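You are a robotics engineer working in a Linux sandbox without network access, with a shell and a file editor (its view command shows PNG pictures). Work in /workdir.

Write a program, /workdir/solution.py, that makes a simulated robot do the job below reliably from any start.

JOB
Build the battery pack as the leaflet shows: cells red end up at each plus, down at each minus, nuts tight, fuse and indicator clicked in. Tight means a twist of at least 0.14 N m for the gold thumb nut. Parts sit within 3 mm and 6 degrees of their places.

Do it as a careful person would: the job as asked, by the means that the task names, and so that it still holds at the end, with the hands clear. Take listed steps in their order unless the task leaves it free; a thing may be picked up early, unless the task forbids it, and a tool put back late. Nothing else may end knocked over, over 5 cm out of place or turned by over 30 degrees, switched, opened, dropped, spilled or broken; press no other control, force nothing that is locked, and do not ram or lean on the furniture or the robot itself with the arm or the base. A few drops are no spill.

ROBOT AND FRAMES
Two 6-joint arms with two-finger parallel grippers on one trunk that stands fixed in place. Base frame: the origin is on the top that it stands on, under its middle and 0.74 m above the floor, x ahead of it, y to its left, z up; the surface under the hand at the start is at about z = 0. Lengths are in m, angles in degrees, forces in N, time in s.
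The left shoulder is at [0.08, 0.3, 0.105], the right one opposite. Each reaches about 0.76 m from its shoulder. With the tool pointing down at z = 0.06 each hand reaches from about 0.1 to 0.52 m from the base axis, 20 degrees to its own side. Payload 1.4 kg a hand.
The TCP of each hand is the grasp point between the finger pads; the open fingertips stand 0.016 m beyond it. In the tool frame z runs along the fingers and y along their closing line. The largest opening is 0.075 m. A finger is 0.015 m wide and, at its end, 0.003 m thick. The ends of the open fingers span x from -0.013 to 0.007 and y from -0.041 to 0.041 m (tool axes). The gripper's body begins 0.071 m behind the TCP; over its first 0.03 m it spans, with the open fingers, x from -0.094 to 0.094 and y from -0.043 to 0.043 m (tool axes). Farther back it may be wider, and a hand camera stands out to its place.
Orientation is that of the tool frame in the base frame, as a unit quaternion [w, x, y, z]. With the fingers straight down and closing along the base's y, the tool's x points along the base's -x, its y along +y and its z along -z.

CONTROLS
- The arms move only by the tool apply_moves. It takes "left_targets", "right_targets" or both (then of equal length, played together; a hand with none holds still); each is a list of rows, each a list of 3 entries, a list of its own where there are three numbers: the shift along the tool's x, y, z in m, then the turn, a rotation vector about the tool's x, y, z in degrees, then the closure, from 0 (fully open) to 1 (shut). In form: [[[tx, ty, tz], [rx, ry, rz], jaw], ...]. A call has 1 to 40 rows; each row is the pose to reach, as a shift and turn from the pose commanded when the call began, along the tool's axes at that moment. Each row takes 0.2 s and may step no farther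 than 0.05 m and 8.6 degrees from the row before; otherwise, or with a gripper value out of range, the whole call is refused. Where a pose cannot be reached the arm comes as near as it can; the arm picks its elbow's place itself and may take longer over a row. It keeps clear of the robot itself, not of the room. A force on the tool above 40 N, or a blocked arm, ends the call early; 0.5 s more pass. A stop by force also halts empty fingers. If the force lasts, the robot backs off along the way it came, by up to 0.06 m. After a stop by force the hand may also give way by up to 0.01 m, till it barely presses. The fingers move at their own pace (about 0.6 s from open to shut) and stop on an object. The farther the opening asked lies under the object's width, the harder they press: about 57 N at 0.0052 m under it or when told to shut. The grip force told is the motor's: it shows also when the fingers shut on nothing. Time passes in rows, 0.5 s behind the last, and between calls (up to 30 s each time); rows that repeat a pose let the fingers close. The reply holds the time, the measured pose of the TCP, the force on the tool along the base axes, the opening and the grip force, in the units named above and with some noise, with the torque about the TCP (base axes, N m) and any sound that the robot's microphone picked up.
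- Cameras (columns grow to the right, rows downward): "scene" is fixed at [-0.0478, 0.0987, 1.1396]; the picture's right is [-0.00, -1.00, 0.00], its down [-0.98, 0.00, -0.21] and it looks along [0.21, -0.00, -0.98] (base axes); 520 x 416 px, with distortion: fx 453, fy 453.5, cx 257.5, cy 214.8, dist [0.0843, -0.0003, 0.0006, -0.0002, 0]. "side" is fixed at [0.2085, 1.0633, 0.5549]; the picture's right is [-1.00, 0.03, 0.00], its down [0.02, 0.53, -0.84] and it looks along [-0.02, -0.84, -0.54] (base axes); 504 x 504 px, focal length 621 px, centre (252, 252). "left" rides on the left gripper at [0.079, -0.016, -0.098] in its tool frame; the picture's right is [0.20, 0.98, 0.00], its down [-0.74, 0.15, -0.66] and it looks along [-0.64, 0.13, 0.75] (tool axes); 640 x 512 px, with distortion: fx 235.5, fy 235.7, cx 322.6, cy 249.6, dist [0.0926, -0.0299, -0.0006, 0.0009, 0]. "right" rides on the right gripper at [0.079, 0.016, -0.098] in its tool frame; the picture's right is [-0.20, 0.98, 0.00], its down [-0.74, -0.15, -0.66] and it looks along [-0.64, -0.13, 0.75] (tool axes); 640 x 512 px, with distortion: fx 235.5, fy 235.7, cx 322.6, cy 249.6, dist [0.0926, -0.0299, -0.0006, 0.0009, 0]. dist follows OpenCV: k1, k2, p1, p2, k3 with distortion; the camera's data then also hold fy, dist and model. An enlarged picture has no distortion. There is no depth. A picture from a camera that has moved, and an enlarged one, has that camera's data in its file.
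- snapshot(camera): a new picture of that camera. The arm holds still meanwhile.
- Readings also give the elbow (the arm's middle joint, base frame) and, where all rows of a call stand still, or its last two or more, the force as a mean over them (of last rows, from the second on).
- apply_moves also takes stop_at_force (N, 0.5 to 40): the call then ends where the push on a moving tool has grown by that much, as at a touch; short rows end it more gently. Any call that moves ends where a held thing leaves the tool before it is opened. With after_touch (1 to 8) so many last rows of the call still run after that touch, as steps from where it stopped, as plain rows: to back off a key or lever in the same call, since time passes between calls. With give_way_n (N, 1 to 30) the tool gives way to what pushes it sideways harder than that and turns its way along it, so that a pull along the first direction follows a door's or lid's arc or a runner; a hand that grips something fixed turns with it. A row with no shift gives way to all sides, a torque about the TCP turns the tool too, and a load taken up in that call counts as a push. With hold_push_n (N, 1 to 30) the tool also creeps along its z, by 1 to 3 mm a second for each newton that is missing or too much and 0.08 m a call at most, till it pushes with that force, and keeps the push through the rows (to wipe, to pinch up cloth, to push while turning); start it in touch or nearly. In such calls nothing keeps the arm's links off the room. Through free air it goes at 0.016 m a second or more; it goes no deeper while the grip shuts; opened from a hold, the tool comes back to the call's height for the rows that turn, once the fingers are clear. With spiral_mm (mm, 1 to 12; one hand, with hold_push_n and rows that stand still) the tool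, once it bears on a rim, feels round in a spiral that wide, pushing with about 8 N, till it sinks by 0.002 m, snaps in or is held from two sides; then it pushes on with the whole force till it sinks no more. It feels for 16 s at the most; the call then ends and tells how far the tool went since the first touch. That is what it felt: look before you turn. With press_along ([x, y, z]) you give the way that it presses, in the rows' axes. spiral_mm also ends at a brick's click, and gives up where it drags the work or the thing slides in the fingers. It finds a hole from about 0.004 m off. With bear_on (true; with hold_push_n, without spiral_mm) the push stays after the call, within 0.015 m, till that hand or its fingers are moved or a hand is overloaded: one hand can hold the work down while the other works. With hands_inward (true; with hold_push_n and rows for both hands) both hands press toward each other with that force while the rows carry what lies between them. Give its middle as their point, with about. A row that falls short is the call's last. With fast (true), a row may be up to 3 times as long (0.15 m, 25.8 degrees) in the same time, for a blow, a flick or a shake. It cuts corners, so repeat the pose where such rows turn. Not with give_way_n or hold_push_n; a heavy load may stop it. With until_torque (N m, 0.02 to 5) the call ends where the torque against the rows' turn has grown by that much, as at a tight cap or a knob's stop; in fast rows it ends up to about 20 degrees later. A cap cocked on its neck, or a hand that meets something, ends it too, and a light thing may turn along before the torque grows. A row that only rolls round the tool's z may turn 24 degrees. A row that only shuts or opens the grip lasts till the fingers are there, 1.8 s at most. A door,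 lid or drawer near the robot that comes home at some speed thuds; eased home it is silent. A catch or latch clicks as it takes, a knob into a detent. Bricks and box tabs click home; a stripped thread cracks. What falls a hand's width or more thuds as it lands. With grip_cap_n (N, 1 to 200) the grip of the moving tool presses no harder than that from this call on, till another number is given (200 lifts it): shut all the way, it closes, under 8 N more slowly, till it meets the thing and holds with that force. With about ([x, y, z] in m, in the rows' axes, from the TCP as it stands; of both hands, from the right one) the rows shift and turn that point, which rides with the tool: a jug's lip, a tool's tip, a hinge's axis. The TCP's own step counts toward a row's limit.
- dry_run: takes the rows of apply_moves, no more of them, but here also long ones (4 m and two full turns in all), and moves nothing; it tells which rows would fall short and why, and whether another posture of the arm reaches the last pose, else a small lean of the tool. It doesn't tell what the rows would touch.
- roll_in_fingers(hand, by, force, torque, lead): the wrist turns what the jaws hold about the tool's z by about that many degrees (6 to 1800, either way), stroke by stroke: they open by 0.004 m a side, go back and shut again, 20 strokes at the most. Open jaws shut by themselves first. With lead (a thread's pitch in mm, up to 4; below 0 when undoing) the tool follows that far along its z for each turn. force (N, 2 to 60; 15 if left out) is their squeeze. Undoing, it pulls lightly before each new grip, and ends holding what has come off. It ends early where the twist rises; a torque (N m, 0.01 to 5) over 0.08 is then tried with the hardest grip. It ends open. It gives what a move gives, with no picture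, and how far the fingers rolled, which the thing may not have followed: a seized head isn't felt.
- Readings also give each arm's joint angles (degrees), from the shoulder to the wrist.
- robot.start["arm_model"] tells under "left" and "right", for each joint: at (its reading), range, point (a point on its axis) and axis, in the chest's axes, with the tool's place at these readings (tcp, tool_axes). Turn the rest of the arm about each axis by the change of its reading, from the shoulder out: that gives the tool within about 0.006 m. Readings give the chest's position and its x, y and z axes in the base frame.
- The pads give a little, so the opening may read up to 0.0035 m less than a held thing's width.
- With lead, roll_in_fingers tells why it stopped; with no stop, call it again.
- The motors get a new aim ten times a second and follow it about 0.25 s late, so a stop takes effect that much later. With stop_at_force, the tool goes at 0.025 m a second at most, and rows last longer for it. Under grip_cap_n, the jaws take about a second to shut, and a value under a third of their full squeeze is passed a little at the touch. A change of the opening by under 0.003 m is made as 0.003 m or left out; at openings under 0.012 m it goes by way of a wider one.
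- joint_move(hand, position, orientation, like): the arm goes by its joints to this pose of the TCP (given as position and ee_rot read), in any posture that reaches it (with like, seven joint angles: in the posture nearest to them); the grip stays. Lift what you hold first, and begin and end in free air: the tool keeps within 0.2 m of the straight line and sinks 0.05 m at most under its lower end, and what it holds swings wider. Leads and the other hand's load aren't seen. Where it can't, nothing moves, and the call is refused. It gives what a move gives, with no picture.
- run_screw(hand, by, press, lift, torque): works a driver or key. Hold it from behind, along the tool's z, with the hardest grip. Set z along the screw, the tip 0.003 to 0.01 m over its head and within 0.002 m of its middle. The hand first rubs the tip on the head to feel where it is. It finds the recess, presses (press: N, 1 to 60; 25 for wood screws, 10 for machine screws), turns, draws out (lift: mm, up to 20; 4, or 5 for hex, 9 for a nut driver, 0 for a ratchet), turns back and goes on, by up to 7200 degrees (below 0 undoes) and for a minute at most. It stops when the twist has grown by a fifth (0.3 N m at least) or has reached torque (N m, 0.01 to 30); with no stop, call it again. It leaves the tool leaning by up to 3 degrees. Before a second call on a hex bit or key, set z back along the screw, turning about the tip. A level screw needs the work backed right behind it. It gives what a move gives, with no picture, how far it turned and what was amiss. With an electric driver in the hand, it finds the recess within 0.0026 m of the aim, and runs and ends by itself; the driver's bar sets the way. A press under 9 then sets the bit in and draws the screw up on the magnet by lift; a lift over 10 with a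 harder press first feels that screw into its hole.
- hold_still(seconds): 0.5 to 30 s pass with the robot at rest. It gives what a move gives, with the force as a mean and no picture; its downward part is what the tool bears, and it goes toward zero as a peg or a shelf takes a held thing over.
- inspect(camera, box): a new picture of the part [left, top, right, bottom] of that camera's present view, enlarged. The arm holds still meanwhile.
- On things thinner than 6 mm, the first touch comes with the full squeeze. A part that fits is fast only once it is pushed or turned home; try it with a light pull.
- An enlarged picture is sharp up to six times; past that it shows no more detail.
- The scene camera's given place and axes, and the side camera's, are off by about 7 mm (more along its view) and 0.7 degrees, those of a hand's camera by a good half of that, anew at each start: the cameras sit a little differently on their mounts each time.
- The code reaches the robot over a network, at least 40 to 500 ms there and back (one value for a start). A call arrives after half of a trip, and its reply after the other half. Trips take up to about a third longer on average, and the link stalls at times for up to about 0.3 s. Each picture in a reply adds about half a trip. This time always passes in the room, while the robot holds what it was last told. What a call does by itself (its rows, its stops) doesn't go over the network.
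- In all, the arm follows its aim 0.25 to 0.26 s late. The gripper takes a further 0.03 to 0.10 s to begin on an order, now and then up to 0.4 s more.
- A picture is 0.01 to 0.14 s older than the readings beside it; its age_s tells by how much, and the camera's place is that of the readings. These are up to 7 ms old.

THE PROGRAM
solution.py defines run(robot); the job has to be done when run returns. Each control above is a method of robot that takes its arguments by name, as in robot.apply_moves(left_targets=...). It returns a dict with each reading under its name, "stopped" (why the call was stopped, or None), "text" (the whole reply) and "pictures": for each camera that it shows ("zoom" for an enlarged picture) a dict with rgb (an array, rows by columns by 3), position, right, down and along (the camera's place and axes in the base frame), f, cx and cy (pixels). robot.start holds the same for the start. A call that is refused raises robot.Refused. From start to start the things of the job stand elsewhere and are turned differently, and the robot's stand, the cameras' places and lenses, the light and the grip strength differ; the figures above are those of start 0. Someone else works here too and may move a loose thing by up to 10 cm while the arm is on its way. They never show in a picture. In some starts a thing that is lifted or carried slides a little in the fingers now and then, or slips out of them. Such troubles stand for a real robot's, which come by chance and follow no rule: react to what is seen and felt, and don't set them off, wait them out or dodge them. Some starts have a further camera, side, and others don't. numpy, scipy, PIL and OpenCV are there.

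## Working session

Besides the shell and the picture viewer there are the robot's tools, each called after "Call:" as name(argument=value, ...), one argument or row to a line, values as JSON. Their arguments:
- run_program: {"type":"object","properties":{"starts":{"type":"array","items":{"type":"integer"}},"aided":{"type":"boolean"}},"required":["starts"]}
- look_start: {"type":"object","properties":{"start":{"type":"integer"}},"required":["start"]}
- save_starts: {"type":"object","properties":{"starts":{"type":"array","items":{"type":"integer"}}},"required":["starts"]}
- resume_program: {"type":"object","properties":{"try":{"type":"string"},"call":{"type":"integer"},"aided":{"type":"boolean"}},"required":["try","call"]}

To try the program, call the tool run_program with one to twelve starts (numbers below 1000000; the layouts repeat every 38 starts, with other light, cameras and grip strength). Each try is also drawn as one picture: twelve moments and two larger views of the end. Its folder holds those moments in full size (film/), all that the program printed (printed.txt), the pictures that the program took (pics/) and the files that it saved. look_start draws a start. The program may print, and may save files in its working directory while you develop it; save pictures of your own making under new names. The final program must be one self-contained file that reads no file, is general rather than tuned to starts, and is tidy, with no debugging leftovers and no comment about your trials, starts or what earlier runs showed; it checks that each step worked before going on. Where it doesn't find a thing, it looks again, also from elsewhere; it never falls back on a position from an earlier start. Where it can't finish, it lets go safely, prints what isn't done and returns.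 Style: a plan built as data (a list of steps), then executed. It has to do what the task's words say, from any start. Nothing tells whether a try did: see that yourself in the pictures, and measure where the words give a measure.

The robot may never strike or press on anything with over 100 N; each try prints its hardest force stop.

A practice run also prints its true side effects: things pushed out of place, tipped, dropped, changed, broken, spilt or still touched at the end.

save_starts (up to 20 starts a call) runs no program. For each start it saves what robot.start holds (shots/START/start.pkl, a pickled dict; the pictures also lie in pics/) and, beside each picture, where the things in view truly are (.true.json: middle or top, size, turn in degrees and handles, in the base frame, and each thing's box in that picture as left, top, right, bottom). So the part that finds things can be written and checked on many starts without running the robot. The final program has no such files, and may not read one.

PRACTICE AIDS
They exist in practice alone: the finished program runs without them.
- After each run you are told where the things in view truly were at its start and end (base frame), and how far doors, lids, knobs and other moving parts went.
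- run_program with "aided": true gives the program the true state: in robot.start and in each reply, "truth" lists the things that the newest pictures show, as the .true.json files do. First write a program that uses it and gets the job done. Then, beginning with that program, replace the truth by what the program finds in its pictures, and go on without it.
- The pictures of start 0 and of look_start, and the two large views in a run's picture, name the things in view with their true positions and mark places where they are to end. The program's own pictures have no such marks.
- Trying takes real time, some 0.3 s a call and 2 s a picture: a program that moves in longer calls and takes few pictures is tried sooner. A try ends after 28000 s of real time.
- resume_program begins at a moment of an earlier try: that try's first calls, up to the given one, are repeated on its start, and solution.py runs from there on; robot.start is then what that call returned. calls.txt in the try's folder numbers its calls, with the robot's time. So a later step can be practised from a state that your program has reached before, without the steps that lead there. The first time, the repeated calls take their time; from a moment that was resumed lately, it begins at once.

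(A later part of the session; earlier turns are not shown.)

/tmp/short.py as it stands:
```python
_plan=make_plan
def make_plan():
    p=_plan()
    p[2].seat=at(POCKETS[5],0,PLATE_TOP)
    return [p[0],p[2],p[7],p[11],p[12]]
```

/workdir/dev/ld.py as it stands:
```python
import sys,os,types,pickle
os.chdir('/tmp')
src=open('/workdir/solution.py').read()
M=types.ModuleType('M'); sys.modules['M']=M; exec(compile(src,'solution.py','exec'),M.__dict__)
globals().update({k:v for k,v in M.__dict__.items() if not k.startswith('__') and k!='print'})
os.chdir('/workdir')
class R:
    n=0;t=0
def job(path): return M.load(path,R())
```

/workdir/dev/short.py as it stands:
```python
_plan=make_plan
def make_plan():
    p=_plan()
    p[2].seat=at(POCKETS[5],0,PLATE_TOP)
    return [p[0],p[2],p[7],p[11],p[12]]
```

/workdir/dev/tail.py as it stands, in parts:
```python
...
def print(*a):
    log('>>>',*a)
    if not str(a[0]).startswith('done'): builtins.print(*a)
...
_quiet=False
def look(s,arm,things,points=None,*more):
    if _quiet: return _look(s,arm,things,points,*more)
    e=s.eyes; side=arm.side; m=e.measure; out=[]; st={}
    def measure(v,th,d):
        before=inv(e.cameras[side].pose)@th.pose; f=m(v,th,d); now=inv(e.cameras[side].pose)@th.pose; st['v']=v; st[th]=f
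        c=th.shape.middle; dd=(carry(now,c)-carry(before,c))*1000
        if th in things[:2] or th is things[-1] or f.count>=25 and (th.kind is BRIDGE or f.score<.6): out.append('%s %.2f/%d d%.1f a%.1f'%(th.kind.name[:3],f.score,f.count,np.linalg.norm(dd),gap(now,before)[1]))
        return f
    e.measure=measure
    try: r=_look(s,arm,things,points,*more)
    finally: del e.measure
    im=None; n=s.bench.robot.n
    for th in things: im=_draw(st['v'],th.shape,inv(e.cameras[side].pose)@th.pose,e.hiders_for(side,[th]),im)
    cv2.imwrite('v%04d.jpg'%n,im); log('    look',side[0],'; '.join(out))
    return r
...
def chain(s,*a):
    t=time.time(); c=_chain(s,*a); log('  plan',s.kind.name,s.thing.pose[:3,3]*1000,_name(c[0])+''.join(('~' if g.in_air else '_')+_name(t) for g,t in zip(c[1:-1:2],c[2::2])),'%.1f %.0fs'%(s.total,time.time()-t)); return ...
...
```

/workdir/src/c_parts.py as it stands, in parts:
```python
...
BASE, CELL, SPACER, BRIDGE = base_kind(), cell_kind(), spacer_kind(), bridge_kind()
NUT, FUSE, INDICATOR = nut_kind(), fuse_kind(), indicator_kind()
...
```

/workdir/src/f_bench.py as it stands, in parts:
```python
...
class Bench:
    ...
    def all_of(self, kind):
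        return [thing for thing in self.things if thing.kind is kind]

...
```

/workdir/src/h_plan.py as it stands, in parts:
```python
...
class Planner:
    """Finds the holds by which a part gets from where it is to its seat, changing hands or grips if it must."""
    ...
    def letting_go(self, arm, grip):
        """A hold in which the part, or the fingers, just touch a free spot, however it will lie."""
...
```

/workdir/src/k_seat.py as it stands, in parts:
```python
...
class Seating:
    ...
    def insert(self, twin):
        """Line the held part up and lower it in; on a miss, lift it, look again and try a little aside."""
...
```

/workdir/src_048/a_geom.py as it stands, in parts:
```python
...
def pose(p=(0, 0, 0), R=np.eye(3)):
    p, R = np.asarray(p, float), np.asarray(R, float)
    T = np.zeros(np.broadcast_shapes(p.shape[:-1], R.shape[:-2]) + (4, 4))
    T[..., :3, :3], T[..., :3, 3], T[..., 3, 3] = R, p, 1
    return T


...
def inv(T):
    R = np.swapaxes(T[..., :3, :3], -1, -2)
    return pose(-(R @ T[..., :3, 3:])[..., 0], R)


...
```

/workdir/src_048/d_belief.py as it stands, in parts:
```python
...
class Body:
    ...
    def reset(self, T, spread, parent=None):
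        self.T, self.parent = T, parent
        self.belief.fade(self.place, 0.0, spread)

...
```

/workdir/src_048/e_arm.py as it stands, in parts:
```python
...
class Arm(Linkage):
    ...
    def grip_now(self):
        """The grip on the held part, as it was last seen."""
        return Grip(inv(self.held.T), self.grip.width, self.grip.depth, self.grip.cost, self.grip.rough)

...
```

Call:
run_program(
  starts=[40,50,56,11,13,15,16,17,21,23],
)

```text
start 40: the program crashed; ended at 80 s after 57 calls; force stops 0; side effects: none; picture: runs/049_start40/film.png
truly, at the start (base frame, m): pack base middle [0.356, 0.07, 0.046], turned 4.0 degrees; lithium cell middle [0.268, -0.072, 0.033], turned 95.0 degrees; lithium cell middle [0.347, -0.167, 0.037], turned -75.0 degrees; lithium cell middle [0.361, -0.217, 0.037], turned -75.0 degrees; lithium cell middle [0.386, -0.103, 0.037], turned -75.0 degrees; lithium cell middle [0.399, -0.153, 0.037], turned -75.0 degrees; lithium cell middle [0.413, -0.203, 0.037], turned -75.0 degrees; spacer frame middle [0.353, 0.265, 0.02], turned -98.0 degrees; contact bridge middle [0.422, 0.256, 0.021], turned -98.0 degrees; gold thumb nut middle [0.261, -0.224, 0.007], turned -92.0 degrees; gold thumb nut middle [0.123, -0.186, 0.007], turned 115.0 degrees; plug-in fuse middle [0.203, 0.304, 0.005], turned -86.0 degrees; charge indicator middle [0.159, 0.135, 0.008], turned 114.0 degrees; frame rest middle [0.388, 0.26, 0.008], turned -98.0 degrees; cell block middle [0.373, -0.16, 0.008], turned -75.0 degrees; fuse holder middle [0.255, 0.225, 0.005], turned -90.0 degrees
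truly, at the end (base frame, m): pack base middle [0.356, 0.07, 0.046], turned 4.0 degrees; lithium cell middle [0.268, -0.072, 0.033], turned 95.0 degrees; lithium cell middle [0.347, -0.167, 0.037], turned -75.0 degrees; lithium cell middle [0.361, -0.217, 0.037], turned -75.0 degrees; lithium cell middle [0.386, -0.103, 0.037], turned -75.0 degrees; lithium cell middle [0.399, -0.153, 0.037], turned -75.0 degrees; lithium cell middle [0.413, -0.203, 0.037], turned -75.0 degrees; spacer frame middle [0.353, 0.265, 0.02], turned -98.0 degrees; contact bridge middle [0.422, 0.256, 0.021], turned -98.0 degrees; gold thumb nut middle [0.261, -0.224, 0.007], turned -92.0 degrees; gold thumb nut middle [0.123, -0.186, 0.007], turned 115.0 degrees; plug-in fuse middle [0.203, 0.304, 0.005], turned -86.0 degrees; charge indicator middle [0.159, 0.135, 0.008], turned 114.0 degrees; fuse holder middle [0.255, 0.225, 0.005], turned -90.0 degrees; keypad board middle [0.29, -0.635, 0.027], turned -90.0 degrees; plate rest middle [0.33, -0.635, 0.009], turned -90.0 degrees
not done: cell red end up at plus 1; cell red end up at plus 3; bridge on the cells; fuse clicked in; indicator clicked in
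Traceback (most recent call last):
  File "solution.py", line 2992, in run
    try: _run(robot)
         ~~~~^^^^^^^
  File "solution.py", line 2866, in run
    job.carry_out(steps[0])
    ~~~~~~~~~~~~~^^^^^^^^^^
  File "solution.py", line 2987, in carry_out
    _carry(s,step)
    ~~~~~~^^^^^^^^
  File "solution.py", line 2844, in carry_out
    return getattr(self, step.action)(step)
           ~~~~~~~~~~~~~~~~~~~~~~~~~~^^^^^^
  File "solution.py", line 2774, in seat
    seating = self.bring_in(step)
  File "solution.py", line 2767, in bring_in
    hold, thing = self.hands.fetch(things, self.bench.all_of(step.on)[0].pose @ step.seat, step.clear, step.firm)
                  ~~~~~~~~~~~~~~~~^^^^^^^^^^^^^^^^^^^^^^^^^^^^^^^^^^^^^^^^^^^^^^^^^^^^^^^^^^^^^^^^^^^^^^^^^^^^^^^
  File "solution.py", line 2222, in fetch
    self.take(holds[0], thing)
    ~~~~~~~~~^^^^^^^^^^^^^^^^^
  File "solution.py", line 2176, in take
    self.grasp(hold, thing, raised, HOVER)
    ~~~~~~~~~~^^^^^^^^^^^^^^^^^^^^^^^^^^^^
  File "solution.py", line 2981, in grasp
    _grasp(s,hold,thing,*a); log('    gripped w %.1f F %.0f'%(hold.arm.width*1000,hold.arm.reply[hold.arm.side+'_grip_force']))
    ~~~~~~^^^^^^^^^^^^^^^^^
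  File "solution.py", line 2133, in grasp
    self.sight(arm, thing)
    ~~~~~~~~~~^^^^^^^^^^^^
  File "solution.py", line 2110, in sight
    found = self.look(arm, [thing], untouched=[thing] * held)[0]
            ~~~~~~~~~^^^^^^^^^^^^^^^^^^^^^^^^^^^^^^^^^^^^^^^^
TypeError: look() got an unexpected keyword argument 'untouched'

start 50: the program crashed; ended at 86 s after 56 calls; force stops 0; side effects: none; picture: runs/049_start50/film.png
truly, at the start (base frame, m): pack base middle [0.363, -0.17, 0.046], turned -55.0 degrees; lithium cell middle [0.265, -0.309, 0.037], turned -87.0 degrees; lithium cell middle [0.268, -0.361, 0.037], turned -87.0 degrees; lithium cell middle [0.271, -0.413, 0.037], turned -87.0 degrees; lithium cell middle [0.319, -0.306, 0.037], turned -87.0 degrees; lithium cell middle [0.322, -0.358, 0.037], turned -87.0 degrees; lithium cell middle [0.325, -0.41, 0.037], turned -87.0 degrees; spacer frame middle [0.36, 0.057, 0.02], turned -89.0 degrees; contact bridge middle [0.43, 0.058, 0.021], turned -89.0 degrees; gold thumb nut middle [0.158, -0.191, 0.007], turned -46.0 degrees; gold thumb nut middle [0.176, -0.329, 0.007], turned -30.0 degrees; plug-in fuse middle [0.198, 0.047, 0.005], turned -150.0 degrees; charge indicator middle [0.143, -0.029, 0.008], turned 92.0 degrees; cell block middle [0.295, -0.36, 0.008], turned -87.0 degrees; frame rest middle [0.395, 0.058, 0.008], turned -89.0 degrees; fuse holder middle [0.255, 0.075, 0.005], turned -90.0 degrees
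truly, at the end (base frame, m): pack base middle [0.363, -0.17, 0.046], turned -55.0 degrees; lithium cell middle [0.265, -0.309, 0.037], turned -87.0 degrees; lithium cell middle [0.268, -0.361, 0.037], turned -87.0 degrees; lithium cell middle [0.271, -0.413, 0.037], turned -87.0 degrees; lithium cell middle [0.319, -0.306, 0.037], turned -87.0 degrees; lithium cell middle [0.322, -0.358, 0.037], turned -87.0 degrees; lithium cell middle [0.325, -0.41, 0.037], turned -87.0 degrees; spacer frame middle [0.36, 0.057, 0.02], turned -89.0 degrees; contact bridge middle [0.43, 0.058, 0.021], turned -89.0 degrees; gold thumb nut middle [0.158, -0.191, 0.007], turned -46.0 degrees; gold thumb nut middle [0.176, -0.329, 0.007], turned -30.0 degrees; plug-in fuse middle [0.198, 0.047, 0.005], turned -150.0 degrees; charge indicator middle [0.143, -0.029, 0.008], turned 92.0 degrees; cell block middle [0.295, -0.36, 0.008], turned -87.0 degrees; signal generator middle [0.325, 0.575, 0.048], turned -90.0 degrees; oscilloscope middle [0.325, 0.76, 0.068], turned -90.0 degrees
not done: cell red end up at plus 1; cell red end up at plus 3; bridge on the cells; fuse clicked in; indicator clicked in
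Traceback (most recent call last):
  File "solution.py", line 2992, in run
    try: _run(robot)
         ~~~~^^^^^^^
  File "solution.py", line 2866, in run
    job.carry_out(steps[0])
    ~~~~~~~~~~~~~^^^^^^^^^^
  File "solution.py", line 2987, in carry_out
    _carry(s,step)
    ~~~~~~^^^^^^^^
  File "solution.py", line 2844, in carry_out
    return getattr(self, step.action)(step)
           ~~~~~~~~~~~~~~~~~~~~~~~~~~^^^^^^
  File "solution.py", line 2774, in seat
    seating = self.bring_in(step)
  File "solution.py", line 2767, in bring_in
    hold, thing = self.hands.fetch(things, self.bench.all_of(step.on)[0].pose @ step.seat, step.clear, step.firm)
                  ~~~~~~~~~~~~~~~~^^^^^^^^^^^^^^^^^^^^^^^^^^^^^^^^^^^^^^^^^^^^^^^^^^^^^^^^^^^^^^^^^^^^^^^^^^^^^^^
  File "solution.py", line 2222, in fetch
    self.take(holds[0], thing)
    ~~~~~~~~~^^^^^^^^^^^^^^^^^
  File "solution.py", line 2176, in take
    self.grasp(hold, thing, raised, HOVER)
    ~~~~~~~~~~^^^^^^^^^^^^^^^^^^^^^^^^^^^^
  File "solution.py", line 2981, in grasp
    _grasp(s,hold,thing,*a); log('    gripped w %.1f F %.0f'%(hold.arm.width*1000,hold.arm.reply[hold.arm.side+'_grip_force']))
    ~~~~~~^^^^^^^^^^^^^^^^^
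  File "solution.py", line 2133, in grasp
    self.sight(arm, thing)
    ~~~~~~~~~~^^^^^^^^^^^^
  File "solution.py", line 2110, in sight
    found = self.look(arm, [thing], untouched=[thing] * held)[0]
            ~~~~~~~~~^^^^^^^^^^^^^^^^^^^^^^^^^^^^^^^^^^^^^^^^
TypeError: look() got an unexpected keyword argument 'untouched'

start 56: the program crashed; ended at 80 s after 57 calls; force stops 0; side effects: none; picture: runs/049_start56/film.png
truly, at the start (base frame, m): pack base middle [0.278, 0.014, 0.046], turned -174.0 degrees; lithium cell middle [0.374, -0.119, 0.037], turned -74.0 degrees; lithium cell middle [0.388, -0.169, 0.037], turned -74.0 degrees; lithium cell middle [0.403, -0.219, 0.037], turned -74.0 degrees; lithium cell middle [0.426, -0.104, 0.037], turned -74.0 degrees; lithium cell middle [0.44, -0.154, 0.037], turned -74.0 degrees; lithium cell middle [0.455, -0.204, 0.037], turned -74.0 degrees; spacer frame middle [0.375, 0.226, 0.02], turned -85.0 degrees; contact bridge middle [0.445, 0.231, 0.021], turned -85.0 degrees; gold thumb nut middle [0.262, -0.084, 0.007], turned 60.0 degrees; gold thumb nut middle [0.309, -0.106, 0.007], turned -66.0 degrees; plug-in fuse middle [0.169, 0.165, 0.005], turned -103.0 degrees; charge indicator middle [0.299, 0.168, 0.008], turned -43.0 degrees; frame rest middle [0.41, 0.228, 0.008], turned -85.0 degrees; cell block middle [0.414, -0.161, 0.008], turned -74.0 degrees; fuse holder middle [0.255, 0.275, 0.005], turned -90.0 degrees
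truly, at the end (base frame, m): pack base middle [0.278, 0.014, 0.046], turned -174.0 degrees; lithium cell middle [0.374, -0.119, 0.037], turned -74.0 degrees; lithium cell middle [0.388, -0.169, 0.037], turned -74.0 degrees; lithium cell middle [0.403, -0.219, 0.037], turned -74.0 degrees; lithium cell middle [0.426, -0.104, 0.037], turned -74.0 degrees; lithium cell middle [0.44, -0.154, 0.037], turned -74.0 degrees; lithium cell middle [0.455, -0.204, 0.037], turned -74.0 degrees; spacer frame middle [0.375, 0.226, 0.02], turned -85.0 degrees; contact bridge middle [0.445, 0.231, 0.021], turned -85.0 degrees; gold thumb nut middle [0.262, -0.084, 0.007], turned 60.0 degrees; gold thumb nut middle [0.309, -0.106, 0.007], turned -66.0 degrees; plug-in fuse middle [0.169, 0.165, 0.005], turned -103.0 degrees; charge indicator middle [0.299, 0.168, 0.008], turned -43.0 degrees; keypad board middle [0.29, -0.585, 0.027], turned -90.0 degrees; fuse holder middle [0.255, 0.275, 0.005], turned -90.0 degrees; plate rest middle [0.33, -0.585, 0.009], turned -90.0 degrees
not done: cell red end up at plus 1; cell red end up at plus 3; bridge on the cells; fuse clicked in; indicator clicked in
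Traceback (most recent call last):
  File "solution.py", line 2992, in run
    try: _run(robot)
         ~~~~^^^^^^^
  File "solution.py", line 2866, in run
    job.carry_out(steps[0])
    ~~~~~~~~~~~~~^^^^^^^^^^
  File "solution.py", line 2987, in carry_out
    _carry(s,step)
    ~~~~~~^^^^^^^^
  File "solution.py", line 2844, in carry_out
    return getattr(self, step.action)(step)
           ~~~~~~~~~~~~~~~~~~~~~~~~~~^^^^^^
  File "solution.py", line 2774, in seat
    seating = self.bring_in(step)
  File "solution.py", line 2767, in bring_in
    hold, thing = self.hands.fetch(things, self.bench.all_of(step.on)[0].pose @ step.seat, step.clear, step.firm)
                  ~~~~~~~~~~~~~~~~^^^^^^^^^^^^^^^^^^^^^^^^^^^^^^^^^^^^^^^^^^^^^^^^^^^^^^^^^^^^^^^^^^^^^^^^^^^^^^^
  File "solution.py", line 2222, in fetch
    self.take(holds[0], thing)
    ~~~~~~~~~^^^^^^^^^^^^^^^^^
  File "solution.py", line 2176, in take
    self.grasp(hold, thing, raised, HOVER)
    ~~~~~~~~~~^^^^^^^^^^^^^^^^^^^^^^^^^^^^
  File "solution.py", line 2981, in grasp
    _grasp(s,hold,thing,*a); log('    gripped w %.1f F %.0f'%(hold.arm.width*1000,hold.arm.reply[hold.arm.side+'_grip_force']))
    ~~~~~~^^^^^^^^^^^^^^^^^
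  File "solution.py", line 2133, in grasp
    self.sight(arm, thing)
    ~~~~~~~~~~^^^^^^^^^^^^
  File "solution.py", line 2110, in sight
    found = self.look(arm, [thing], untouched=[thing] * held)[0]
            ~~~~~~~~~^^^^^^^^^^^^^^^^^^^^^^^^^^^^^^^^^^^^^^^^
TypeError: look() got an unexpected keyword argument 'untouched'

start 11: the program crashed; ended at 73 s after 55 calls; force stops 0; side effects: none; picture: runs/049_start11/film.png
truly, at the start (base frame, m): pack base middle [0.335, -0.055, 0.046], turned -76.0 degrees; lithium cell middle [0.276, -0.199, 0.033], turned -163.0 degrees; lithium cell middle [0.357, -0.309, 0.037], turned -96.0 degrees; lithium cell middle [0.352, -0.36, 0.037], turned -96.0 degrees; lithium cell middle [0.417, -0.263, 0.037], turned -96.0 degrees; lithium cell middle [0.411, -0.315, 0.037], turned -96.0 degrees; lithium cell middle [0.405, -0.366, 0.037], turned -96.0 degrees; spacer frame middle [0.337, 0.223, 0.02], turned -89.0 degrees; contact bridge middle [0.407, 0.224, 0.021], turned -89.0 degrees; gold thumb nut middle [0.123, -0.121, 0.007], turned 94.0 degrees; gold thumb nut middle [0.348, -0.208, 0.007], turned -85.0 degrees; plug-in fuse middle [0.241, 0.255, 0.005], turned 136.0 degrees; charge indicator middle [0.157, 0.177, 0.008], turned -14.0 degrees; cell block middle [0.384, -0.312, 0.008], turned -96.0 degrees; frame rest middle [0.372, 0.223, 0.008], turned -89.0 degrees; fuse holder middle [0.255, 0.175, 0.005], turned -90.0 degrees
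truly, at the end (base frame, m): pack base middle [0.335, -0.055, 0.046], turned -76.0 degrees; lithium cell middle [0.276, -0.199, 0.033], turned -163.0 degrees; lithium cell middle [0.357, -0.309, 0.037], turned -96.0 degrees; lithium cell middle [0.352, -0.36, 0.037], turned -96.0 degrees; lithium cell middle [0.417, -0.263, 0.037], turned -96.0 degrees; lithium cell middle [0.411, -0.315, 0.037], turned -96.0 degrees; lithium cell middle [0.405, -0.366, 0.037], turned -96.0 degrees; spacer frame middle [0.337, 0.223, 0.02], turned -89.0 degrees; contact bridge middle [0.407, 0.224, 0.021], turned -89.0 degrees; gold thumb nut middle [0.123, -0.121, 0.007], turned 94.0 degrees; gold thumb nut middle [0.348, -0.208, 0.007], turned -85.0 degrees; plug-in fuse middle [0.241, 0.255, 0.005], turned 136.0 degrees; charge indicator middle [0.157, 0.177, 0.008], turned -14.0 degrees; blue plug middle [0.201, 0.629, 0.007], turned -90.0 degrees; cell block middle [0.384, -0.312, 0.008], turned -96.0 degrees; signal generator middle [0.325, 0.675, 0.048], turned -90.0 degrees
not done: cell red end up at plus 1; cell red end up at plus 3; bridge on the cells; fuse clicked in; indicator clicked in
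Traceback (most recent call last):
  File "solution.py", line 2992, in run
    try: _run(robot)
         ~~~~^^^^^^^
  File "solution.py", line 2866, in run
    job.carry_out(steps[0])
    ~~~~~~~~~~~~~^^^^^^^^^^
  File "solution.py", line 2987, in carry_out
    _carry(s,step)
    ~~~~~~^^^^^^^^
  File "solution.py", line 2844, in carry_out
    return getattr(self, step.action)(step)
           ~~~~~~~~~~~~~~~~~~~~~~~~~~^^^^^^
  File "solution.py", line 2774, in seat
    seating = self.bring_in(step)
  File "solution.py", line 2767, in bring_in
    hold, thing = self.hands.fetch(things, self.bench.all_of(step.on)[0].pose @ step.seat, step.clear, step.firm)
                  ~~~~~~~~~~~~~~~~^^^^^^^^^^^^^^^^^^^^^^^^^^^^^^^^^^^^^^^^^^^^^^^^^^^^^^^^^^^^^^^^^^^^^^^^^^^^^^^
  File "solution.py", line 2222, in fetch
    self.take(holds[0], thing)
    ~~~~~~~~~^^^^^^^^^^^^^^^^^
  File "solution.py", line 2176, in take
    self.grasp(hold, thing, raised, HOVER)
    ~~~~~~~~~~^^^^^^^^^^^^^^^^^^^^^^^^^^^^
  File "solution.py", line 2981, in grasp
    _grasp(s,hold,thing,*a); log('    gripped w %.1f F %.0f'%(hold.arm.width*1000,hold.arm.reply[hold.arm.side+'_grip_force']))
    ~~~~~~^^^^^^^^^^^^^^^^^
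  File "solution.py", line 2133, in grasp
    self.sight(arm, thing)
    ~~~~~~~~~~^^^^^^^^^^^^
  File "solution.py", line 2110, in sight
    found = self.look(arm, [thing], untouched=[thing] * held)[0]
            ~~~~~~~~~^^^^^^^^^^^^^^^^^^^^^^^^^^^^^^^^^^^^^^^^
TypeError: look() got an unexpected keyword argument 'untouched'

start 13: the program crashed; ended at 83 s after 58 calls; force stops 0; side effects: none; picture: runs/049_start13/film.png
truly, at the start (base frame, m): pack base middle [0.344, 0.052, 0.046], turned 121.0 degrees; lithium cell middle [0.362, -0.091, 0.037], turned -115.0 degrees; lithium cell middle [0.34, -0.138, 0.037], turned -115.0 degrees; lithium cell middle [0.318, -0.186, 0.037], turned -115.0 degrees; lithium cell middle [0.411, -0.114, 0.037], turned -115.0 degrees; lithium cell middle [0.389, -0.161, 0.037], turned -115.0 degrees; lithium cell middle [0.408, -0.285, 0.033], turned 51.0 degrees; spacer frame middle [0.377, 0.335, 0.02], turned -101.0 degrees; contact bridge middle [0.445, 0.322, 0.021], turned -101.0 degrees; gold thumb nut middle [0.186, -0.121, 0.007], turned 107.0 degrees; gold thumb nut middle [0.134, -0.168, 0.007], turned -103.0 degrees; plug-in fuse middle [0.194, 0.289, 0.005], turned 98.0 degrees; charge indicator middle [0.147, 0.205, 0.008], turned 139.0 degrees; frame rest middle [0.411, 0.328, 0.008], turned -101.0 degrees; fuse holder middle [0.255, 0.275, 0.005], turned -90.0 degrees; cell block middle [0.365, -0.15, 0.008], turned -115.0 degrees
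truly, at the end (base frame, m): pack base middle [0.344, 0.052, 0.046], turned 121.0 degrees; lithium cell middle [0.362, -0.091, 0.037], turned -115.0 degrees; lithium cell middle [0.34, -0.138, 0.037], turned -115.0 degrees; lithium cell middle [0.318, -0.186, 0.037], turned -115.0 degrees; lithium cell middle [0.411, -0.114, 0.037], turned -115.0 degrees; lithium cell middle [0.389, -0.161, 0.037], turned -115.0 degrees; lithium cell middle [0.408, -0.285, 0.033], turned 51.0 degrees; spacer frame middle [0.377, 0.335, 0.02], turned -101.0 degrees; contact bridge middle [0.445, 0.322, 0.021], turned -101.0 degrees; gold thumb nut middle [0.186, -0.121, 0.007], turned 107.0 degrees; gold thumb nut middle [0.134, -0.168, 0.007], turned -103.0 degrees; plug-in fuse middle [0.194, 0.289, 0.005], turned 98.0 degrees; charge indicator middle [0.147, 0.205, 0.008], turned 139.0 degrees; fuse holder middle [0.255, 0.275, 0.005], turned -90.0 degrees; keypad board middle [0.29, -0.585, 0.027], turned -90.0 degrees; plate rest middle [0.33, -0.585, 0.009], turned -90.0 degrees
not done: cell red end up at plus 1; cell red end up at plus 3; bridge on the cells; fuse clicked in; indicator clicked in
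Traceback (most recent call last):
  File "solution.py", line 2992, in run
    try: _run(robot)
         ~~~~^^^^^^^
  File "solution.py", line 2866, in run
    job.carry_out(steps[0])
    ~~~~~~~~~~~~~^^^^^^^^^^
  File "solution.py", line 2987, in carry_out
    _carry(s,step)
    ~~~~~~^^^^^^^^
  File "solution.py", line 2844, in carry_out
    return getattr(self, step.action)(step)
           ~~~~~~~~~~~~~~~~~~~~~~~~~~^^^^^^
  File "solution.py", line 2774, in seat
    seating = self.bring_in(step)
  File "solution.py", line 2767, in bring_in
    hold, thing = self.hands.fetch(things, self.bench.all_of(step.on)[0].pose @ step.seat, step.clear, step.firm)
                  ~~~~~~~~~~~~~~~~^^^^^^^^^^^^^^^^^^^^^^^^^^^^^^^^^^^^^^^^^^^^^^^^^^^^^^^^^^^^^^^^^^^^^^^^^^^^^^^
  File "solution.py", line 2222, in fetch
    self.take(holds[0], thing)
    ~~~~~~~~~^^^^^^^^^^^^^^^^^
  File "solution.py", line 2176, in take
    self.grasp(hold, thing, raised, HOVER)
    ~~~~~~~~~~^^^^^^^^^^^^^^^^^^^^^^^^^^^^
  File "solution.py", line 2981, in grasp
    _grasp(s,hold,thing,*a); log('    gripped w %.1f F %.0f'%(hold.arm.width*1000,hold.arm.reply[hold.arm.side+'_grip_force']))
    ~~~~~~^^^^^^^^^^^^^^^^^
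  File "solution.py", line 2133, in grasp
    self.sight(arm, thing)
    ~~~~~~~~~~^^^^^^^^^^^^
  File "solution.py", line 2110, in sight
    found = self.look(arm, [thing], untouched=[thing] * held)[0]
            ~~~~~~~~~^^^^^^^^^^^^^^^^^^^^^^^^^^^^^^^^^^^^^^^^
TypeError: look() got an unexpected keyword argument 'untouched'

start 15: the program crashed; ended at 72 s after 55 calls; force stops 0; side effects: none; picture: runs/049_start15/film.png
truly, at the start (base frame, m): pack base middle [0.337, 0.039, 0.046], turned -131.0 degrees; lithium cell middle [0.344, -0.115, 0.037], turned -86.0 degrees; lithium cell middle [0.347, -0.167, 0.037], turned -86.0 degrees; lithium cell middle [0.351, -0.219, 0.037], turned -86.0 degrees; lithium cell middle [0.398, -0.112, 0.037], turned -86.0 degrees; lithium cell middle [0.401, -0.164, 0.037], turned -86.0 degrees; lithium cell middle [0.404, -0.216, 0.037], turned -86.0 degrees; spacer frame middle [0.364, 0.323, 0.02], turned -98.0 degrees; contact bridge middle [0.434, 0.313, 0.021], turned -98.0 degrees; gold thumb nut middle [0.277, -0.147, 0.007], turned -60.0 degrees; gold thumb nut middle [0.162, -0.184, 0.007], turned -93.0 degrees; plug-in fuse middle [0.178, 0.167, 0.005], turned 94.0 degrees; charge indicator middle [0.364, 0.195, 0.008], turned 113.0 degrees; frame rest middle [0.399, 0.318, 0.008], turned -98.0 degrees; cell block middle [0.374, -0.166, 0.008], turned -86.0 degrees; fuse holder middle [0.255, 0.275, 0.005], turned -90.0 degrees
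truly, at the end (base frame, m): pack base middle [0.337, 0.039, 0.046], turned -131.0 degrees; lithium cell middle [0.344, -0.115, 0.037], turned -86.0 degrees; lithium cell middle [0.347, -0.167, 0.037], turned -86.0 degrees; lithium cell middle [0.351, -0.219, 0.037], turned -86.0 degrees; lithium cell middle [0.398, -0.112, 0.037], turned -86.0 degrees; lithium cell middle [0.401, -0.164, 0.037], turned -86.0 degrees; lithium cell middle [0.404, -0.216, 0.037], turned -86.0 degrees; spacer frame middle [0.364, 0.323, 0.02], turned -98.0 degrees; contact bridge middle [0.434, 0.313, 0.021], turned -98.0 degrees; gold thumb nut middle [0.277, -0.147, 0.007], turned -60.0 degrees; gold thumb nut middle [0.162, -0.184, 0.007], turned -93.0 degrees; plug-in fuse middle [0.178, 0.167, 0.005], turned 94.0 degrees; charge indicator middle [0.364, 0.195, 0.008], turned 113.0 degrees; keypad board middle [0.29, -0.585, 0.027], turned -90.0 degrees; fuse holder middle [0.255, 0.275, 0.005], turned -90.0 degrees; plate rest middle [0.33, -0.585, 0.009], turned -90.0 degrees
not done: cell red end up at plus 1; cell red end up at plus 3; bridge on the cells; fuse clicked in; indicator clicked in
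Traceback (most recent call last):
  File "solution.py", line 2992, in run
    try: _run(robot)
         ~~~~^^^^^^^
  File "solution.py", line 2866, in run
    job.carry_out(steps[0])
    ~~~~~~~~~~~~~^^^^^^^^^^
  File "solution.py", line 2987, in carry_out
    _carry(s,step)
    ~~~~~~^^^^^^^^
  File "solution.py", line 2844, in carry_out
    return getattr(self, step.action)(step)
           ~~~~~~~~~~~~~~~~~~~~~~~~~~^^^^^^
  File "solution.py", line 2774, in seat
    seating = self.bring_in(step)
  File "solution.py", line 2767, in bring_in
    hold, thing = self.hands.fetch(things, self.bench.all_of(step.on)[0].pose @ step.seat, step.clear, step.firm)
                  ~~~~~~~~~~~~~~~~^^^^^^^^^^^^^^^^^^^^^^^^^^^^^^^^^^^^^^^^^^^^^^^^^^^^^^^^^^^^^^^^^^^^^^^^^^^^^^^
  File "solution.py", line 2222, in fetch
    self.take(holds[0], thing)
    ~~~~~~~~~^^^^^^^^^^^^^^^^^
  File "solution.py", line 2176, in take
    self.grasp(hold, thing, raised, HOVER)
    ~~~~~~~~~~^^^^^^^^^^^^^^^^^^^^^^^^^^^^
  File "solution.py", line 2981, in grasp
    _grasp(s,hold,thing,*a); log('    gripped w %.1f F %.0f'%(hold.arm.width*1000,hold.arm.reply[hold.arm.side+'_grip_force']))
    ~~~~~~^^^^^^^^^^^^^^^^^
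  File "solution.py", line 2133, in grasp
    self.sight(arm, thing)
    ~~~~~~~~~~^^^^^^^^^^^^
  File "solution.py", line 2110, in sight
    found = self.look(arm, [thing], untouched=[thing] * held)[0]
            ~~~~~~~~~^^^^^^^^^^^^^^^^^^^^^^^^^^^^^^^^^^^^^^^^
TypeError: look() got an unexpected keyword argument 'untouched'

start 16: the program crashed; ended at 97 s after 58 calls; force stops 0; side effects: none; picture: runs/049_start16/film.png
truly, at the start (base frame, m): pack base middle [0.258, 0.107, 0.046], turned -161.0 degrees; lithium cell middle [0.307, -0.034, 0.037], turned -73.0 degrees; lithium cell middle [0.322, -0.084, 0.037], turned -73.0 degrees; lithium cell middle [0.337, -0.134, 0.037], turned -73.0 degrees; lithium cell middle [0.359, -0.019, 0.037], turned -73.0 degrees; lithium cell middle [0.374, -0.069, 0.037], turned -73.0 degrees; lithium cell middle [0.389, -0.118, 0.037], turned -73.0 degrees; spacer frame middle [0.342, 0.345, 0.02], turned -80.0 degrees; contact bridge middle [0.411, 0.358, 0.021], turned -80.0 degrees; gold thumb nut middle [0.12, 0.026, 0.007], turned -173.0 degrees; gold thumb nut middle [0.112, -0.08, 0.007], turned -41.0 degrees; plug-in fuse middle [0.16, 0.341, 0.005], turned 138.0 degrees; charge indicator middle [0.273, 0.218, 0.008], turned 113.0 degrees; frame rest middle [0.377, 0.352, 0.008], turned -80.0 degrees; fuse holder middle [0.255, 0.375, 0.005], turned -90.0 degrees; leaflet middle [0.593, 0.216, 0.133], turned -90.0 degrees
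truly, at the end (base frame, m): pack base middle [0.258, 0.107, 0.046], turned -161.0 degrees; lithium cell middle [0.307, -0.034, 0.037], turned -73.0 degrees; lithium cell middle [0.322, -0.084, 0.037], turned -73.0 degrees; lithium cell middle [0.337, -0.134, 0.037], turned -73.0 degrees; lithium cell middle [0.359, -0.019, 0.037], turned -73.0 degrees; lithium cell middle [0.374, -0.069, 0.037], turned -73.0 degrees; lithium cell middle [0.389, -0.118, 0.037], turned -73.0 degrees; spacer frame middle [0.342, 0.345, 0.02], turned -80.0 degrees; contact bridge middle [0.411, 0.358, 0.021], turned -80.0 degrees; gold thumb nut middle [0.12, 0.026, 0.007], turned -173.0 degrees; gold thumb nut middle [0.112, -0.08, 0.007], turned -41.0 degrees; plug-in fuse middle [0.16, 0.341, 0.005], turned 138.0 degrees; charge indicator middle [0.273, 0.218, 0.008], turned 113.0 degrees; fuse holder middle [0.255, 0.375, 0.005], turned -90.0 degrees; keypad board middle [0.29, -0.485, 0.027], turned -90.0 degrees; plate rest middle [0.33, -0.485, 0.009], turned -90.0 degrees
not done: cell red end up at plus 1; cell red end up at plus 3; bridge on the cells; fuse clicked in; indicator clicked in
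Traceback (most recent call last):
  File "solution.py", line 2992, in run
    try: _run(robot)
         ~~~~^^^^^^^
  File "solution.py", line 2866, in run
    job.carry_out(steps[0])
    ~~~~~~~~~~~~~^^^^^^^^^^
  File "solution.py", line 2987, in carry_out
    _carry(s,step)
    ~~~~~~^^^^^^^^
  File "solution.py", line 2844, in carry_out
    return getattr(self, step.action)(step)
           ~~~~~~~~~~~~~~~~~~~~~~~~~~^^^^^^
  File "solution.py", line 2774, in seat
    seating = self.bring_in(step)
  File "solution.py", line 2767, in bring_in
    hold, thing = self.hands.fetch(things, self.bench.all_of(step.on)[0].pose @ step.seat, step.clear, step.firm)
                  ~~~~~~~~~~~~~~~~^^^^^^^^^^^^^^^^^^^^^^^^^^^^^^^^^^^^^^^^^^^^^^^^^^^^^^^^^^^^^^^^^^^^^^^^^^^^^^^
  File "solution.py", line 2222, in fetch
    self.take(holds[0], thing)
    ~~~~~~~~~^^^^^^^^^^^^^^^^^
  File "solution.py", line 2176, in take
    self.grasp(hold, thing, raised, HOVER)
    ~~~~~~~~~~^^^^^^^^^^^^^^^^^^^^^^^^^^^^
  File "solution.py", line 2981, in grasp
    _grasp(s,hold,thing,*a); log('    gripped w %.1f F %.0f'%(hold.arm.width*1000,hold.arm.reply[hold.arm.side+'_grip_force']))
    ~~~~~~^^^^^^^^^^^^^^^^^
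  File "solution.py", line 2133, in grasp
    self.sight(arm, thing)
    ~~~~~~~~~~^^^^^^^^^^^^
  File "solution.py", line 2110, in sight
    found = self.look(arm, [thing], untouched=[thing] * held)[0]
            ~~~~~~~~~^^^^^^^^^^^^^^^^^^^^^^^^^^^^^^^^^^^^^^^^
TypeError: look() got an unexpected keyword argument 'untouched'

start 17: the program crashed; ended at 77 s after 74 calls; force stops 0; side effects: none; picture: runs/049_start17/film.png
truly, at the start (base frame, m): pack base middle [0.368, 0.165, 0.046], turned -86.0 degrees; lithium cell middle [0.317, 0.013, 0.033], turned 9.0 degrees; lithium cell middle [0.388, -0.107, 0.037], turned -72.0 degrees; lithium cell middle [0.404, -0.157, 0.037], turned -72.0 degrees; lithium cell middle [0.424, -0.041, 0.037], turned -72.0 degrees; lithium cell middle [0.439, -0.091, 0.037], turned -72.0 degrees; lithium cell middle [0.455, -0.14, 0.037], turned -72.0 degrees; spacer frame middle [0.312, 0.405, 0.02], turned -96.0 degrees; contact bridge middle [0.382, 0.398, 0.021], turned -96.0 degrees; gold thumb nut middle [0.251, -0.013, 0.007], turned -86.0 degrees; gold thumb nut middle [0.174, 0.003, 0.007], turned 63.0 degrees; plug-in fuse middle [0.151, 0.376, 0.005], turned 40.0 degrees; charge indicator middle [0.287, 0.18, 0.008], turned 32.0 degrees; frame rest middle [0.347, 0.402, 0.008], turned -96.0 degrees; fuse holder middle [0.255, 0.375, 0.005], turned -90.0 degrees; switch plate middle [0.37, -0.485, 0.021], turned -90.0 degrees
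truly, at the end (base frame, m): pack base middle [0.368, 0.165, 0.046], turned -86.0 degrees; lithium cell middle [0.317, 0.013, 0.033], turned 9.0 degrees; lithium cell middle [0.388, -0.107, 0.037], turned -72.0 degrees; lithium cell middle [0.404, -0.157, 0.037], turned -72.0 degrees; lithium cell middle [0.424, -0.041, 0.037], turned -72.0 degrees; lithium cell middle [0.439, -0.091, 0.037], turned -72.0 degrees; lithium cell middle [0.455, -0.14, 0.037], turned -72.0 degrees; spacer frame middle [0.312, 0.405, 0.02], turned -96.0 degrees; contact bridge middle [0.382, 0.398, 0.021], turned -96.0 degrees; gold thumb nut middle [0.251, -0.013, 0.007], turned -86.0 degrees; gold thumb nut middle [0.174, 0.003, 0.007], turned 63.0 degrees; plug-in fuse middle [0.151, 0.376, 0.005], turned 40.0 degrees; charge indicator middle [0.287, 0.18, 0.008], turned 32.0 degrees; fuse holder middle [0.255, 0.375, 0.005], turned -90.0 degrees; keypad board middle [0.29, -0.485, 0.027], turned -90.0 degrees; plate rest middle [0.33, -0.485, 0.009], turned -90.0 degrees
not done: cell red end up at plus 1; cell red end up at plus 3; bridge on the cells; fuse clicked in; indicator clicked in
Traceback (most recent call last):
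  File "solution.py", line 2992, in run
    try: _run(robot)
         ~~~~^^^^^^^
  File "solution.py", line 2866, in run
    job.carry_out(steps[0])
    ~~~~~~~~~~~~~^^^^^^^^^^
  File "solution.py", line 2987, in carry_out
    _carry(s,step)
    ~~~~~~^^^^^^^^
  File "solution.py", line 2844, in carry_out
    return getattr(self, step.action)(step)
           ~~~~~~~~~~~~~~~~~~~~~~~~~~^^^^^^
  File "solution.py", line 2774, in seat
    seating = self.bring_in(step)
  File "solution.py", line 2767, in bring_in
    hold, thing = self.hands.fetch(things, self.bench.all_of(step.on)[0].pose @ step.seat, step.clear, step.firm)
                  ~~~~~~~~~~~~~~~~^^^^^^^^^^^^^^^^^^^^^^^^^^^^^^^^^^^^^^^^^^^^^^^^^^^^^^^^^^^^^^^^^^^^^^^^^^^^^^^
  File "solution.py", line 2222, in fetch
    self.take(holds[0], thing)
    ~~~~~~~~~^^^^^^^^^^^^^^^^^
  File "solution.py", line 2176, in take
    self.grasp(hold, thing, raised, HOVER)
    ~~~~~~~~~~^^^^^^^^^^^^^^^^^^^^^^^^^^^^
  File "solution.py", line 2981, in grasp
    _grasp(s,hold,thing,*a); log('    gripped w %.1f F %.0f'%(hold.arm.width*1000,hold.arm.reply[hold.arm.side+'_grip_force']))
    ~~~~~~^^^^^^^^^^^^^^^^^
  File "solution.py", line 2133, in grasp
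    self.sight(arm, thing)
    ~~~~~~~~~~^^^^^^^^^^^^
  File "solution.py", line 2110, in sight
    found = self.look(arm, [thing], untouched=[thing] * held)[0]
            ~~~~~~~~~^^^^^^^^^^^^^^^^^^^^^^^^^^^^^^^^^^^^^^^^
TypeError: look() got an unexpected keyword argument 'untouched'

start 21: the program crashed; ended at 86 s after 55 calls; force stops 0; side effects: none; picture: runs/049_start21/film.png
truly, at the start (base frame, m): pack base middle [0.27, 0.081, 0.046], turned 102.0 degrees; lithium cell middle [0.361, -0.103, 0.037], turned -125.0 degrees; lithium cell middle [0.331, -0.145, 0.037], turned -125.0 degrees; lithium cell middle [0.302, -0.188, 0.037], turned -125.0 degrees; lithium cell middle [0.405, -0.134, 0.037], turned -125.0 degrees; lithium cell middle [0.376, -0.176, 0.037], turned -125.0 degrees; lithium cell middle [0.346, -0.219, 0.037], turned -125.0 degrees; spacer frame middle [0.367, 0.175, 0.02], turned -89.0 degrees; contact bridge middle [0.437, 0.176, 0.021], turned -89.0 degrees; gold thumb nut middle [0.117, -0.049, 0.007], turned 140.0 degrees; gold thumb nut middle [0.122, -0.177, 0.007], turned 178.0 degrees; plug-in fuse middle [0.158, 0.32, 0.005], turned -180.0 degrees; charge indicator middle [0.103, 0.136, 0.008], turned -52.0 degrees; frame rest middle [0.402, 0.175, 0.008], turned -89.0 degrees; fuse holder middle [0.255, 0.275, 0.005], turned -90.0 degrees; cell block middle [0.353, -0.161, 0.008], turned -125.0 degrees
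truly, at the end (base frame, m): pack base middle [0.27, 0.081, 0.046], turned 102.0 degrees; lithium cell middle [0.361, -0.103, 0.037], turned -125.0 degrees; lithium cell middle [0.331, -0.145, 0.037], turned -125.0 degrees; lithium cell middle [0.302, -0.188, 0.037], turned -125.0 degrees; lithium cell middle [0.405, -0.134, 0.037], turned -125.0 degrees; lithium cell middle [0.376, -0.176, 0.037], turned -125.0 degrees; lithium cell middle [0.346, -0.219, 0.037], turned -125.0 degrees; spacer frame middle [0.367, 0.175, 0.02], turned -89.0 degrees; contact bridge middle [0.437, 0.176, 0.021], turned -89.0 degrees; gold thumb nut middle [0.117, -0.049, 0.007], turned 140.0 degrees; gold thumb nut middle [0.122, -0.177, 0.007], turned 178.0 degrees; plug-in fuse middle [0.158, 0.32, 0.005], turned -180.0 degrees; charge indicator middle [0.103, 0.136, 0.008], turned -52.0 degrees; fuse holder middle [0.255, 0.275, 0.005], turned -90.0 degrees; keypad board middle [0.29, -0.585, 0.027], turned -90.0 degrees; plate rest middle [0.33, -0.585, 0.009], turned -90.0 degrees
not done: cell red end up at plus 1; cell red end up at plus 3; bridge on the cells; fuse clicked in; indicator clicked in
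Traceback (most recent call last):
  File "solution.py", line 2992, in run
    try: _run(robot)
         ~~~~^^^^^^^
  File "solution.py", line 2866, in run
    job.carry_out(steps[0])
    ~~~~~~~~~~~~~^^^^^^^^^^
  File "solution.py", line 2987, in carry_out
    _carry(s,step)
    ~~~~~~^^^^^^^^
  File "solution.py", line 2844, in carry_out
    return getattr(self, step.action)(step)
           ~~~~~~~~~~~~~~~~~~~~~~~~~~^^^^^^
  File "solution.py", line 2774, in seat
    seating = self.bring_in(step)
  File "solution.py", line 2767, in bring_in
    hold, thing = self.hands.fetch(things, self.bench.all_of(step.on)[0].pose @ step.seat, step.clear, step.firm)
                  ~~~~~~~~~~~~~~~~^^^^^^^^^^^^^^^^^^^^^^^^^^^^^^^^^^^^^^^^^^^^^^^^^^^^^^^^^^^^^^^^^^^^^^^^^^^^^^^
  File "solution.py", line 2222, in fetch
    self.take(holds[0], thing)
    ~~~~~~~~~^^^^^^^^^^^^^^^^^
  File "solution.py", line 2176, in take
    self.grasp(hold, thing, raised, HOVER)
    ~~~~~~~~~~^^^^^^^^^^^^^^^^^^^^^^^^^^^^
  File "solution.py", line 2981, in grasp
    _grasp(s,hold,thing,*a); log('    gripped w %.1f F %.0f'%(hold.arm.width*1000,hold.arm.reply[hold.arm.side+'_grip_force']))
    ~~~~~~^^^^^^^^^^^^^^^^^
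  File "solution.py", line 2133, in grasp
    self.sight(arm, thing)
    ~~~~~~~~~~^^^^^^^^^^^^
  File "solution.py", line 2110, in sight
    found = self.look(arm, [thing], untouched=[thing] * held)[0]
            ~~~~~~~~~^^^^^^^^^^^^^^^^^^^^^^^^^^^^^^^^^^^^^^^^
TypeError: look() got an unexpected keyword argument 'untouched'

start 23: the program crashed; ended at 76 s after 54 calls; force stops 0; side effects: none; picture: runs/049_start23/film.png
truly, at the start (base frame, m): pack base middle [0.355, -0.024, 0.046], turned -109.0 degrees; lithium cell middle [0.361, -0.271, 0.037], turned -76.0 degrees; lithium cell middle [0.373, -0.321, 0.037], turned -76.0 degrees; lithium cell middle [0.385, -0.372, 0.037], turned -76.0 degrees; lithium cell middle [0.413, -0.258, 0.037], turned -76.0 degrees; lithium cell middle [0.425, -0.309, 0.037], turned -76.0 degrees; lithium cell middle [0.437, -0.359, 0.037], turned -76.0 degrees; spacer frame middle [0.362, 0.232, 0.02], turned -76.0 degrees; contact bridge middle [0.429, 0.249, 0.021], turned -76.0 degrees; gold thumb nut middle [0.201, -0.222, 0.007], turned 104.0 degrees; gold thumb nut middle [0.223, -0.304, 0.007], turned -74.0 degrees; plug-in fuse middle [0.101, 0.172, 0.005], turned 175.0 degrees; charge indicator middle [0.251, -0.072, 0.008], turned -92.0 degrees; cell block middle [0.399, -0.315, 0.008], turned -76.0 degrees; frame rest middle [0.395, 0.241, 0.008], turned -76.0 degrees; fuse holder middle [0.255, 0.175, 0.005], turned -90.0 degrees
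truly, at the end (base frame, m): pack base middle [0.355, -0.024, 0.046], turned -109.0 degrees; lithium cell middle [0.361, -0.271, 0.037], turned -76.0 degrees; lithium cell middle [0.373, -0.321, 0.037], turned -76.0 degrees; lithium cell middle [0.385, -0.372, 0.037], turned -76.0 degrees; lithium cell middle [0.413, -0.258, 0.037], turned -76.0 degrees; lithium cell middle [0.425, -0.309, 0.037], turned -76.0 degrees; lithium cell middle [0.437, -0.359, 0.037], turned -76.0 degrees; spacer frame middle [0.362, 0.232, 0.02], turned -76.0 degrees; contact bridge middle [0.429, 0.249, 0.021], turned -76.0 degrees; gold thumb nut middle [0.201, -0.222, 0.007], turned 104.0 degrees; gold thumb nut middle [0.223, -0.304, 0.007], turned -74.0 degrees; plug-in fuse middle [0.101, 0.172, 0.005], turned 175.0 degrees; charge indicator middle [0.251, -0.072, 0.008], turned -92.0 degrees; signal generator middle [0.325, 0.675, 0.048], turned -90.0 degrees; fuse holder middle [0.255, 0.175, 0.005], turned -90.0 degrees; cell block middle [0.399, -0.315, 0.008], turned -76.0 degrees
not done: cell red end up at plus 1; cell red end up at plus 3; bridge on the cells; fuse clicked in; indicator clicked in
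Traceback (most recent call last):
  File "solution.py", line 2992, in run
    try: _run(robot)
         ~~~~^^^^^^^
  File "solution.py", line 2866, in run
    job.carry_out(steps[0])
    ~~~~~~~~~~~~~^^^^^^^^^^
  File "solution.py", line 2987, in carry_out
    _carry(s,step)
    ~~~~~~^^^^^^^^
  File "solution.py", line 2844, in carry_out
    return getattr(self, step.action)(step)
           ~~~~~~~~~~~~~~~~~~~~~~~~~~^^^^^^
  File "solution.py", line 2774, in seat
    seating = self.bring_in(step)
  File "solution.py", line 2767, in bring_in
    hold, thing = self.hands.fetch(things, self.bench.all_of(step.on)[0].pose @ step.seat, step.clear, step.firm)
                  ~~~~~~~~~~~~~~~~^^^^^^^^^^^^^^^^^^^^^^^^^^^^^^^^^^^^^^^^^^^^^^^^^^^^^^^^^^^^^^^^^^^^^^^^^^^^^^^
  File "solution.py", line 2222, in fetch
    self.take(holds[0], thing)
    ~~~~~~~~~^^^^^^^^^^^^^^^^^
  File "solution.py", line 2176, in take
    self.grasp(hold, thing, raised, HOVER)
    ~~~~~~~~~~^^^^^^^^^^^^^^^^^^^^^^^^^^^^
  File "solution.py", line 2981, in grasp
    _grasp(s,hold,thing,*a); log('    gripped w %.1f F %.0f'%(hold.arm.width*1000,hold.arm.reply[hold.arm.side+'_grip_force']))
    ~~~~~~^^^^^^^^^^^^^^^^^
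  File "solution.py", line 2133, in grasp
    self.sight(arm, thing)
    ~~~~~~~~~~^^^^^^^^^^^^
  File "solution.py", line 2110, in sight
    found = self.look(arm, [thing], untouched=[thing] * held)[0]
            ~~~~~~~~~^^^^^^^^^^^^^^^^^^^^^^^^^^^^^^^^^^^^^^^^
TypeError: look() got an unexpected keyword argument 'untouched'
```

```bash
cd /workdir && sed -i 's/def look(s,arm,things,points=None,\*more):/def look(s,arm,things,points=None,*more,**kw):/; s/_look(s,arm,things,points,\*more)/_look(s,arm,things,points,*more,**kw)/g' dev/tail.py && grep -n '_look(' dev/tail.py && python3 dev/build.py dev dev/short.py && rm -rf runs/049_*/pics && df -h /workdir | tail -1 && cat > /tmp/a.py <<'E'
import sys,glob,time; sys.path.insert(0,'/workdir/dev')
from ld import *
M.log=lambda *a: builtins.print(*a)
M.make_plan=M._plan
for pk in sorted(glob.glob('runs/048_start5[08]/s11*.pkl')):
    j=job(pk); b=j.bench; b.misgivings=[]
    th=b.all_of(FUSE)[0]; p=Planner(b,th)
    c=p.chain(b.all_of(BRIDGE)[0].pose@M._plan()[11].seat,.019,True)
    b.misgivings=[(c[-1].arm,c[-1].grip)]*2
    c=Planner(b,th).chain(b.all_of(BRIDGE)[0].pose@M._plan()[11].seat,.019,True)
    arm=b.arms[1]; th.reset(inv(FUSE.grips[0].T),np.eye(6)*1e-6,arm); arm.held=th; arm.grip=FUSE.grips[0]
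    t=time.time(); h=Planner(b,th).letting_go(arm,arm.grip_now()); print(h.tool,h.cost,time.time()-t)
E
OMP_NUM_THREADS=1 python3 /tmp/a.py
```

```text
42:    if _quiet: return _look(s,arm,things,points,*more,**kw)
50:    try: r=_look(s,arm,things,points,*more,**kw)
3009 lines
/dev/vda        252G   14G   68G  17% /
  plan fuse [205.65  41.79   3.92] L+90@13~Rf-10@19 8.3 4s
  plan fuse [205.65  41.79   3.92] L+90@13~Rf+20@19 13.0 8s
[[ 0.31 -0.95  0.    0.23]
 [-0.95 -0.31  0.   -0.11]
 [ 0.    0.   -1.    0.03]
 [ 0.    0.    0.    1.  ]] 0.14670531135862735 0.01781487464904785
  plan fuse [235.2  262.01   3.44] L+90@13~Rf-20@19 9.4 1s
  plan fuse [235.2  262.01   3.44] L+90@13~Rf-20@19 14.5 13s
[[ 0.25 -0.97  0.    0.33]
 [-0.97 -0.25  0.   -0.07]
 [ 0.    0.   -1.    0.03]
 [ 0.    0.    0.    1.  ]] 0.16125778367495736 0.02560877799987793
```

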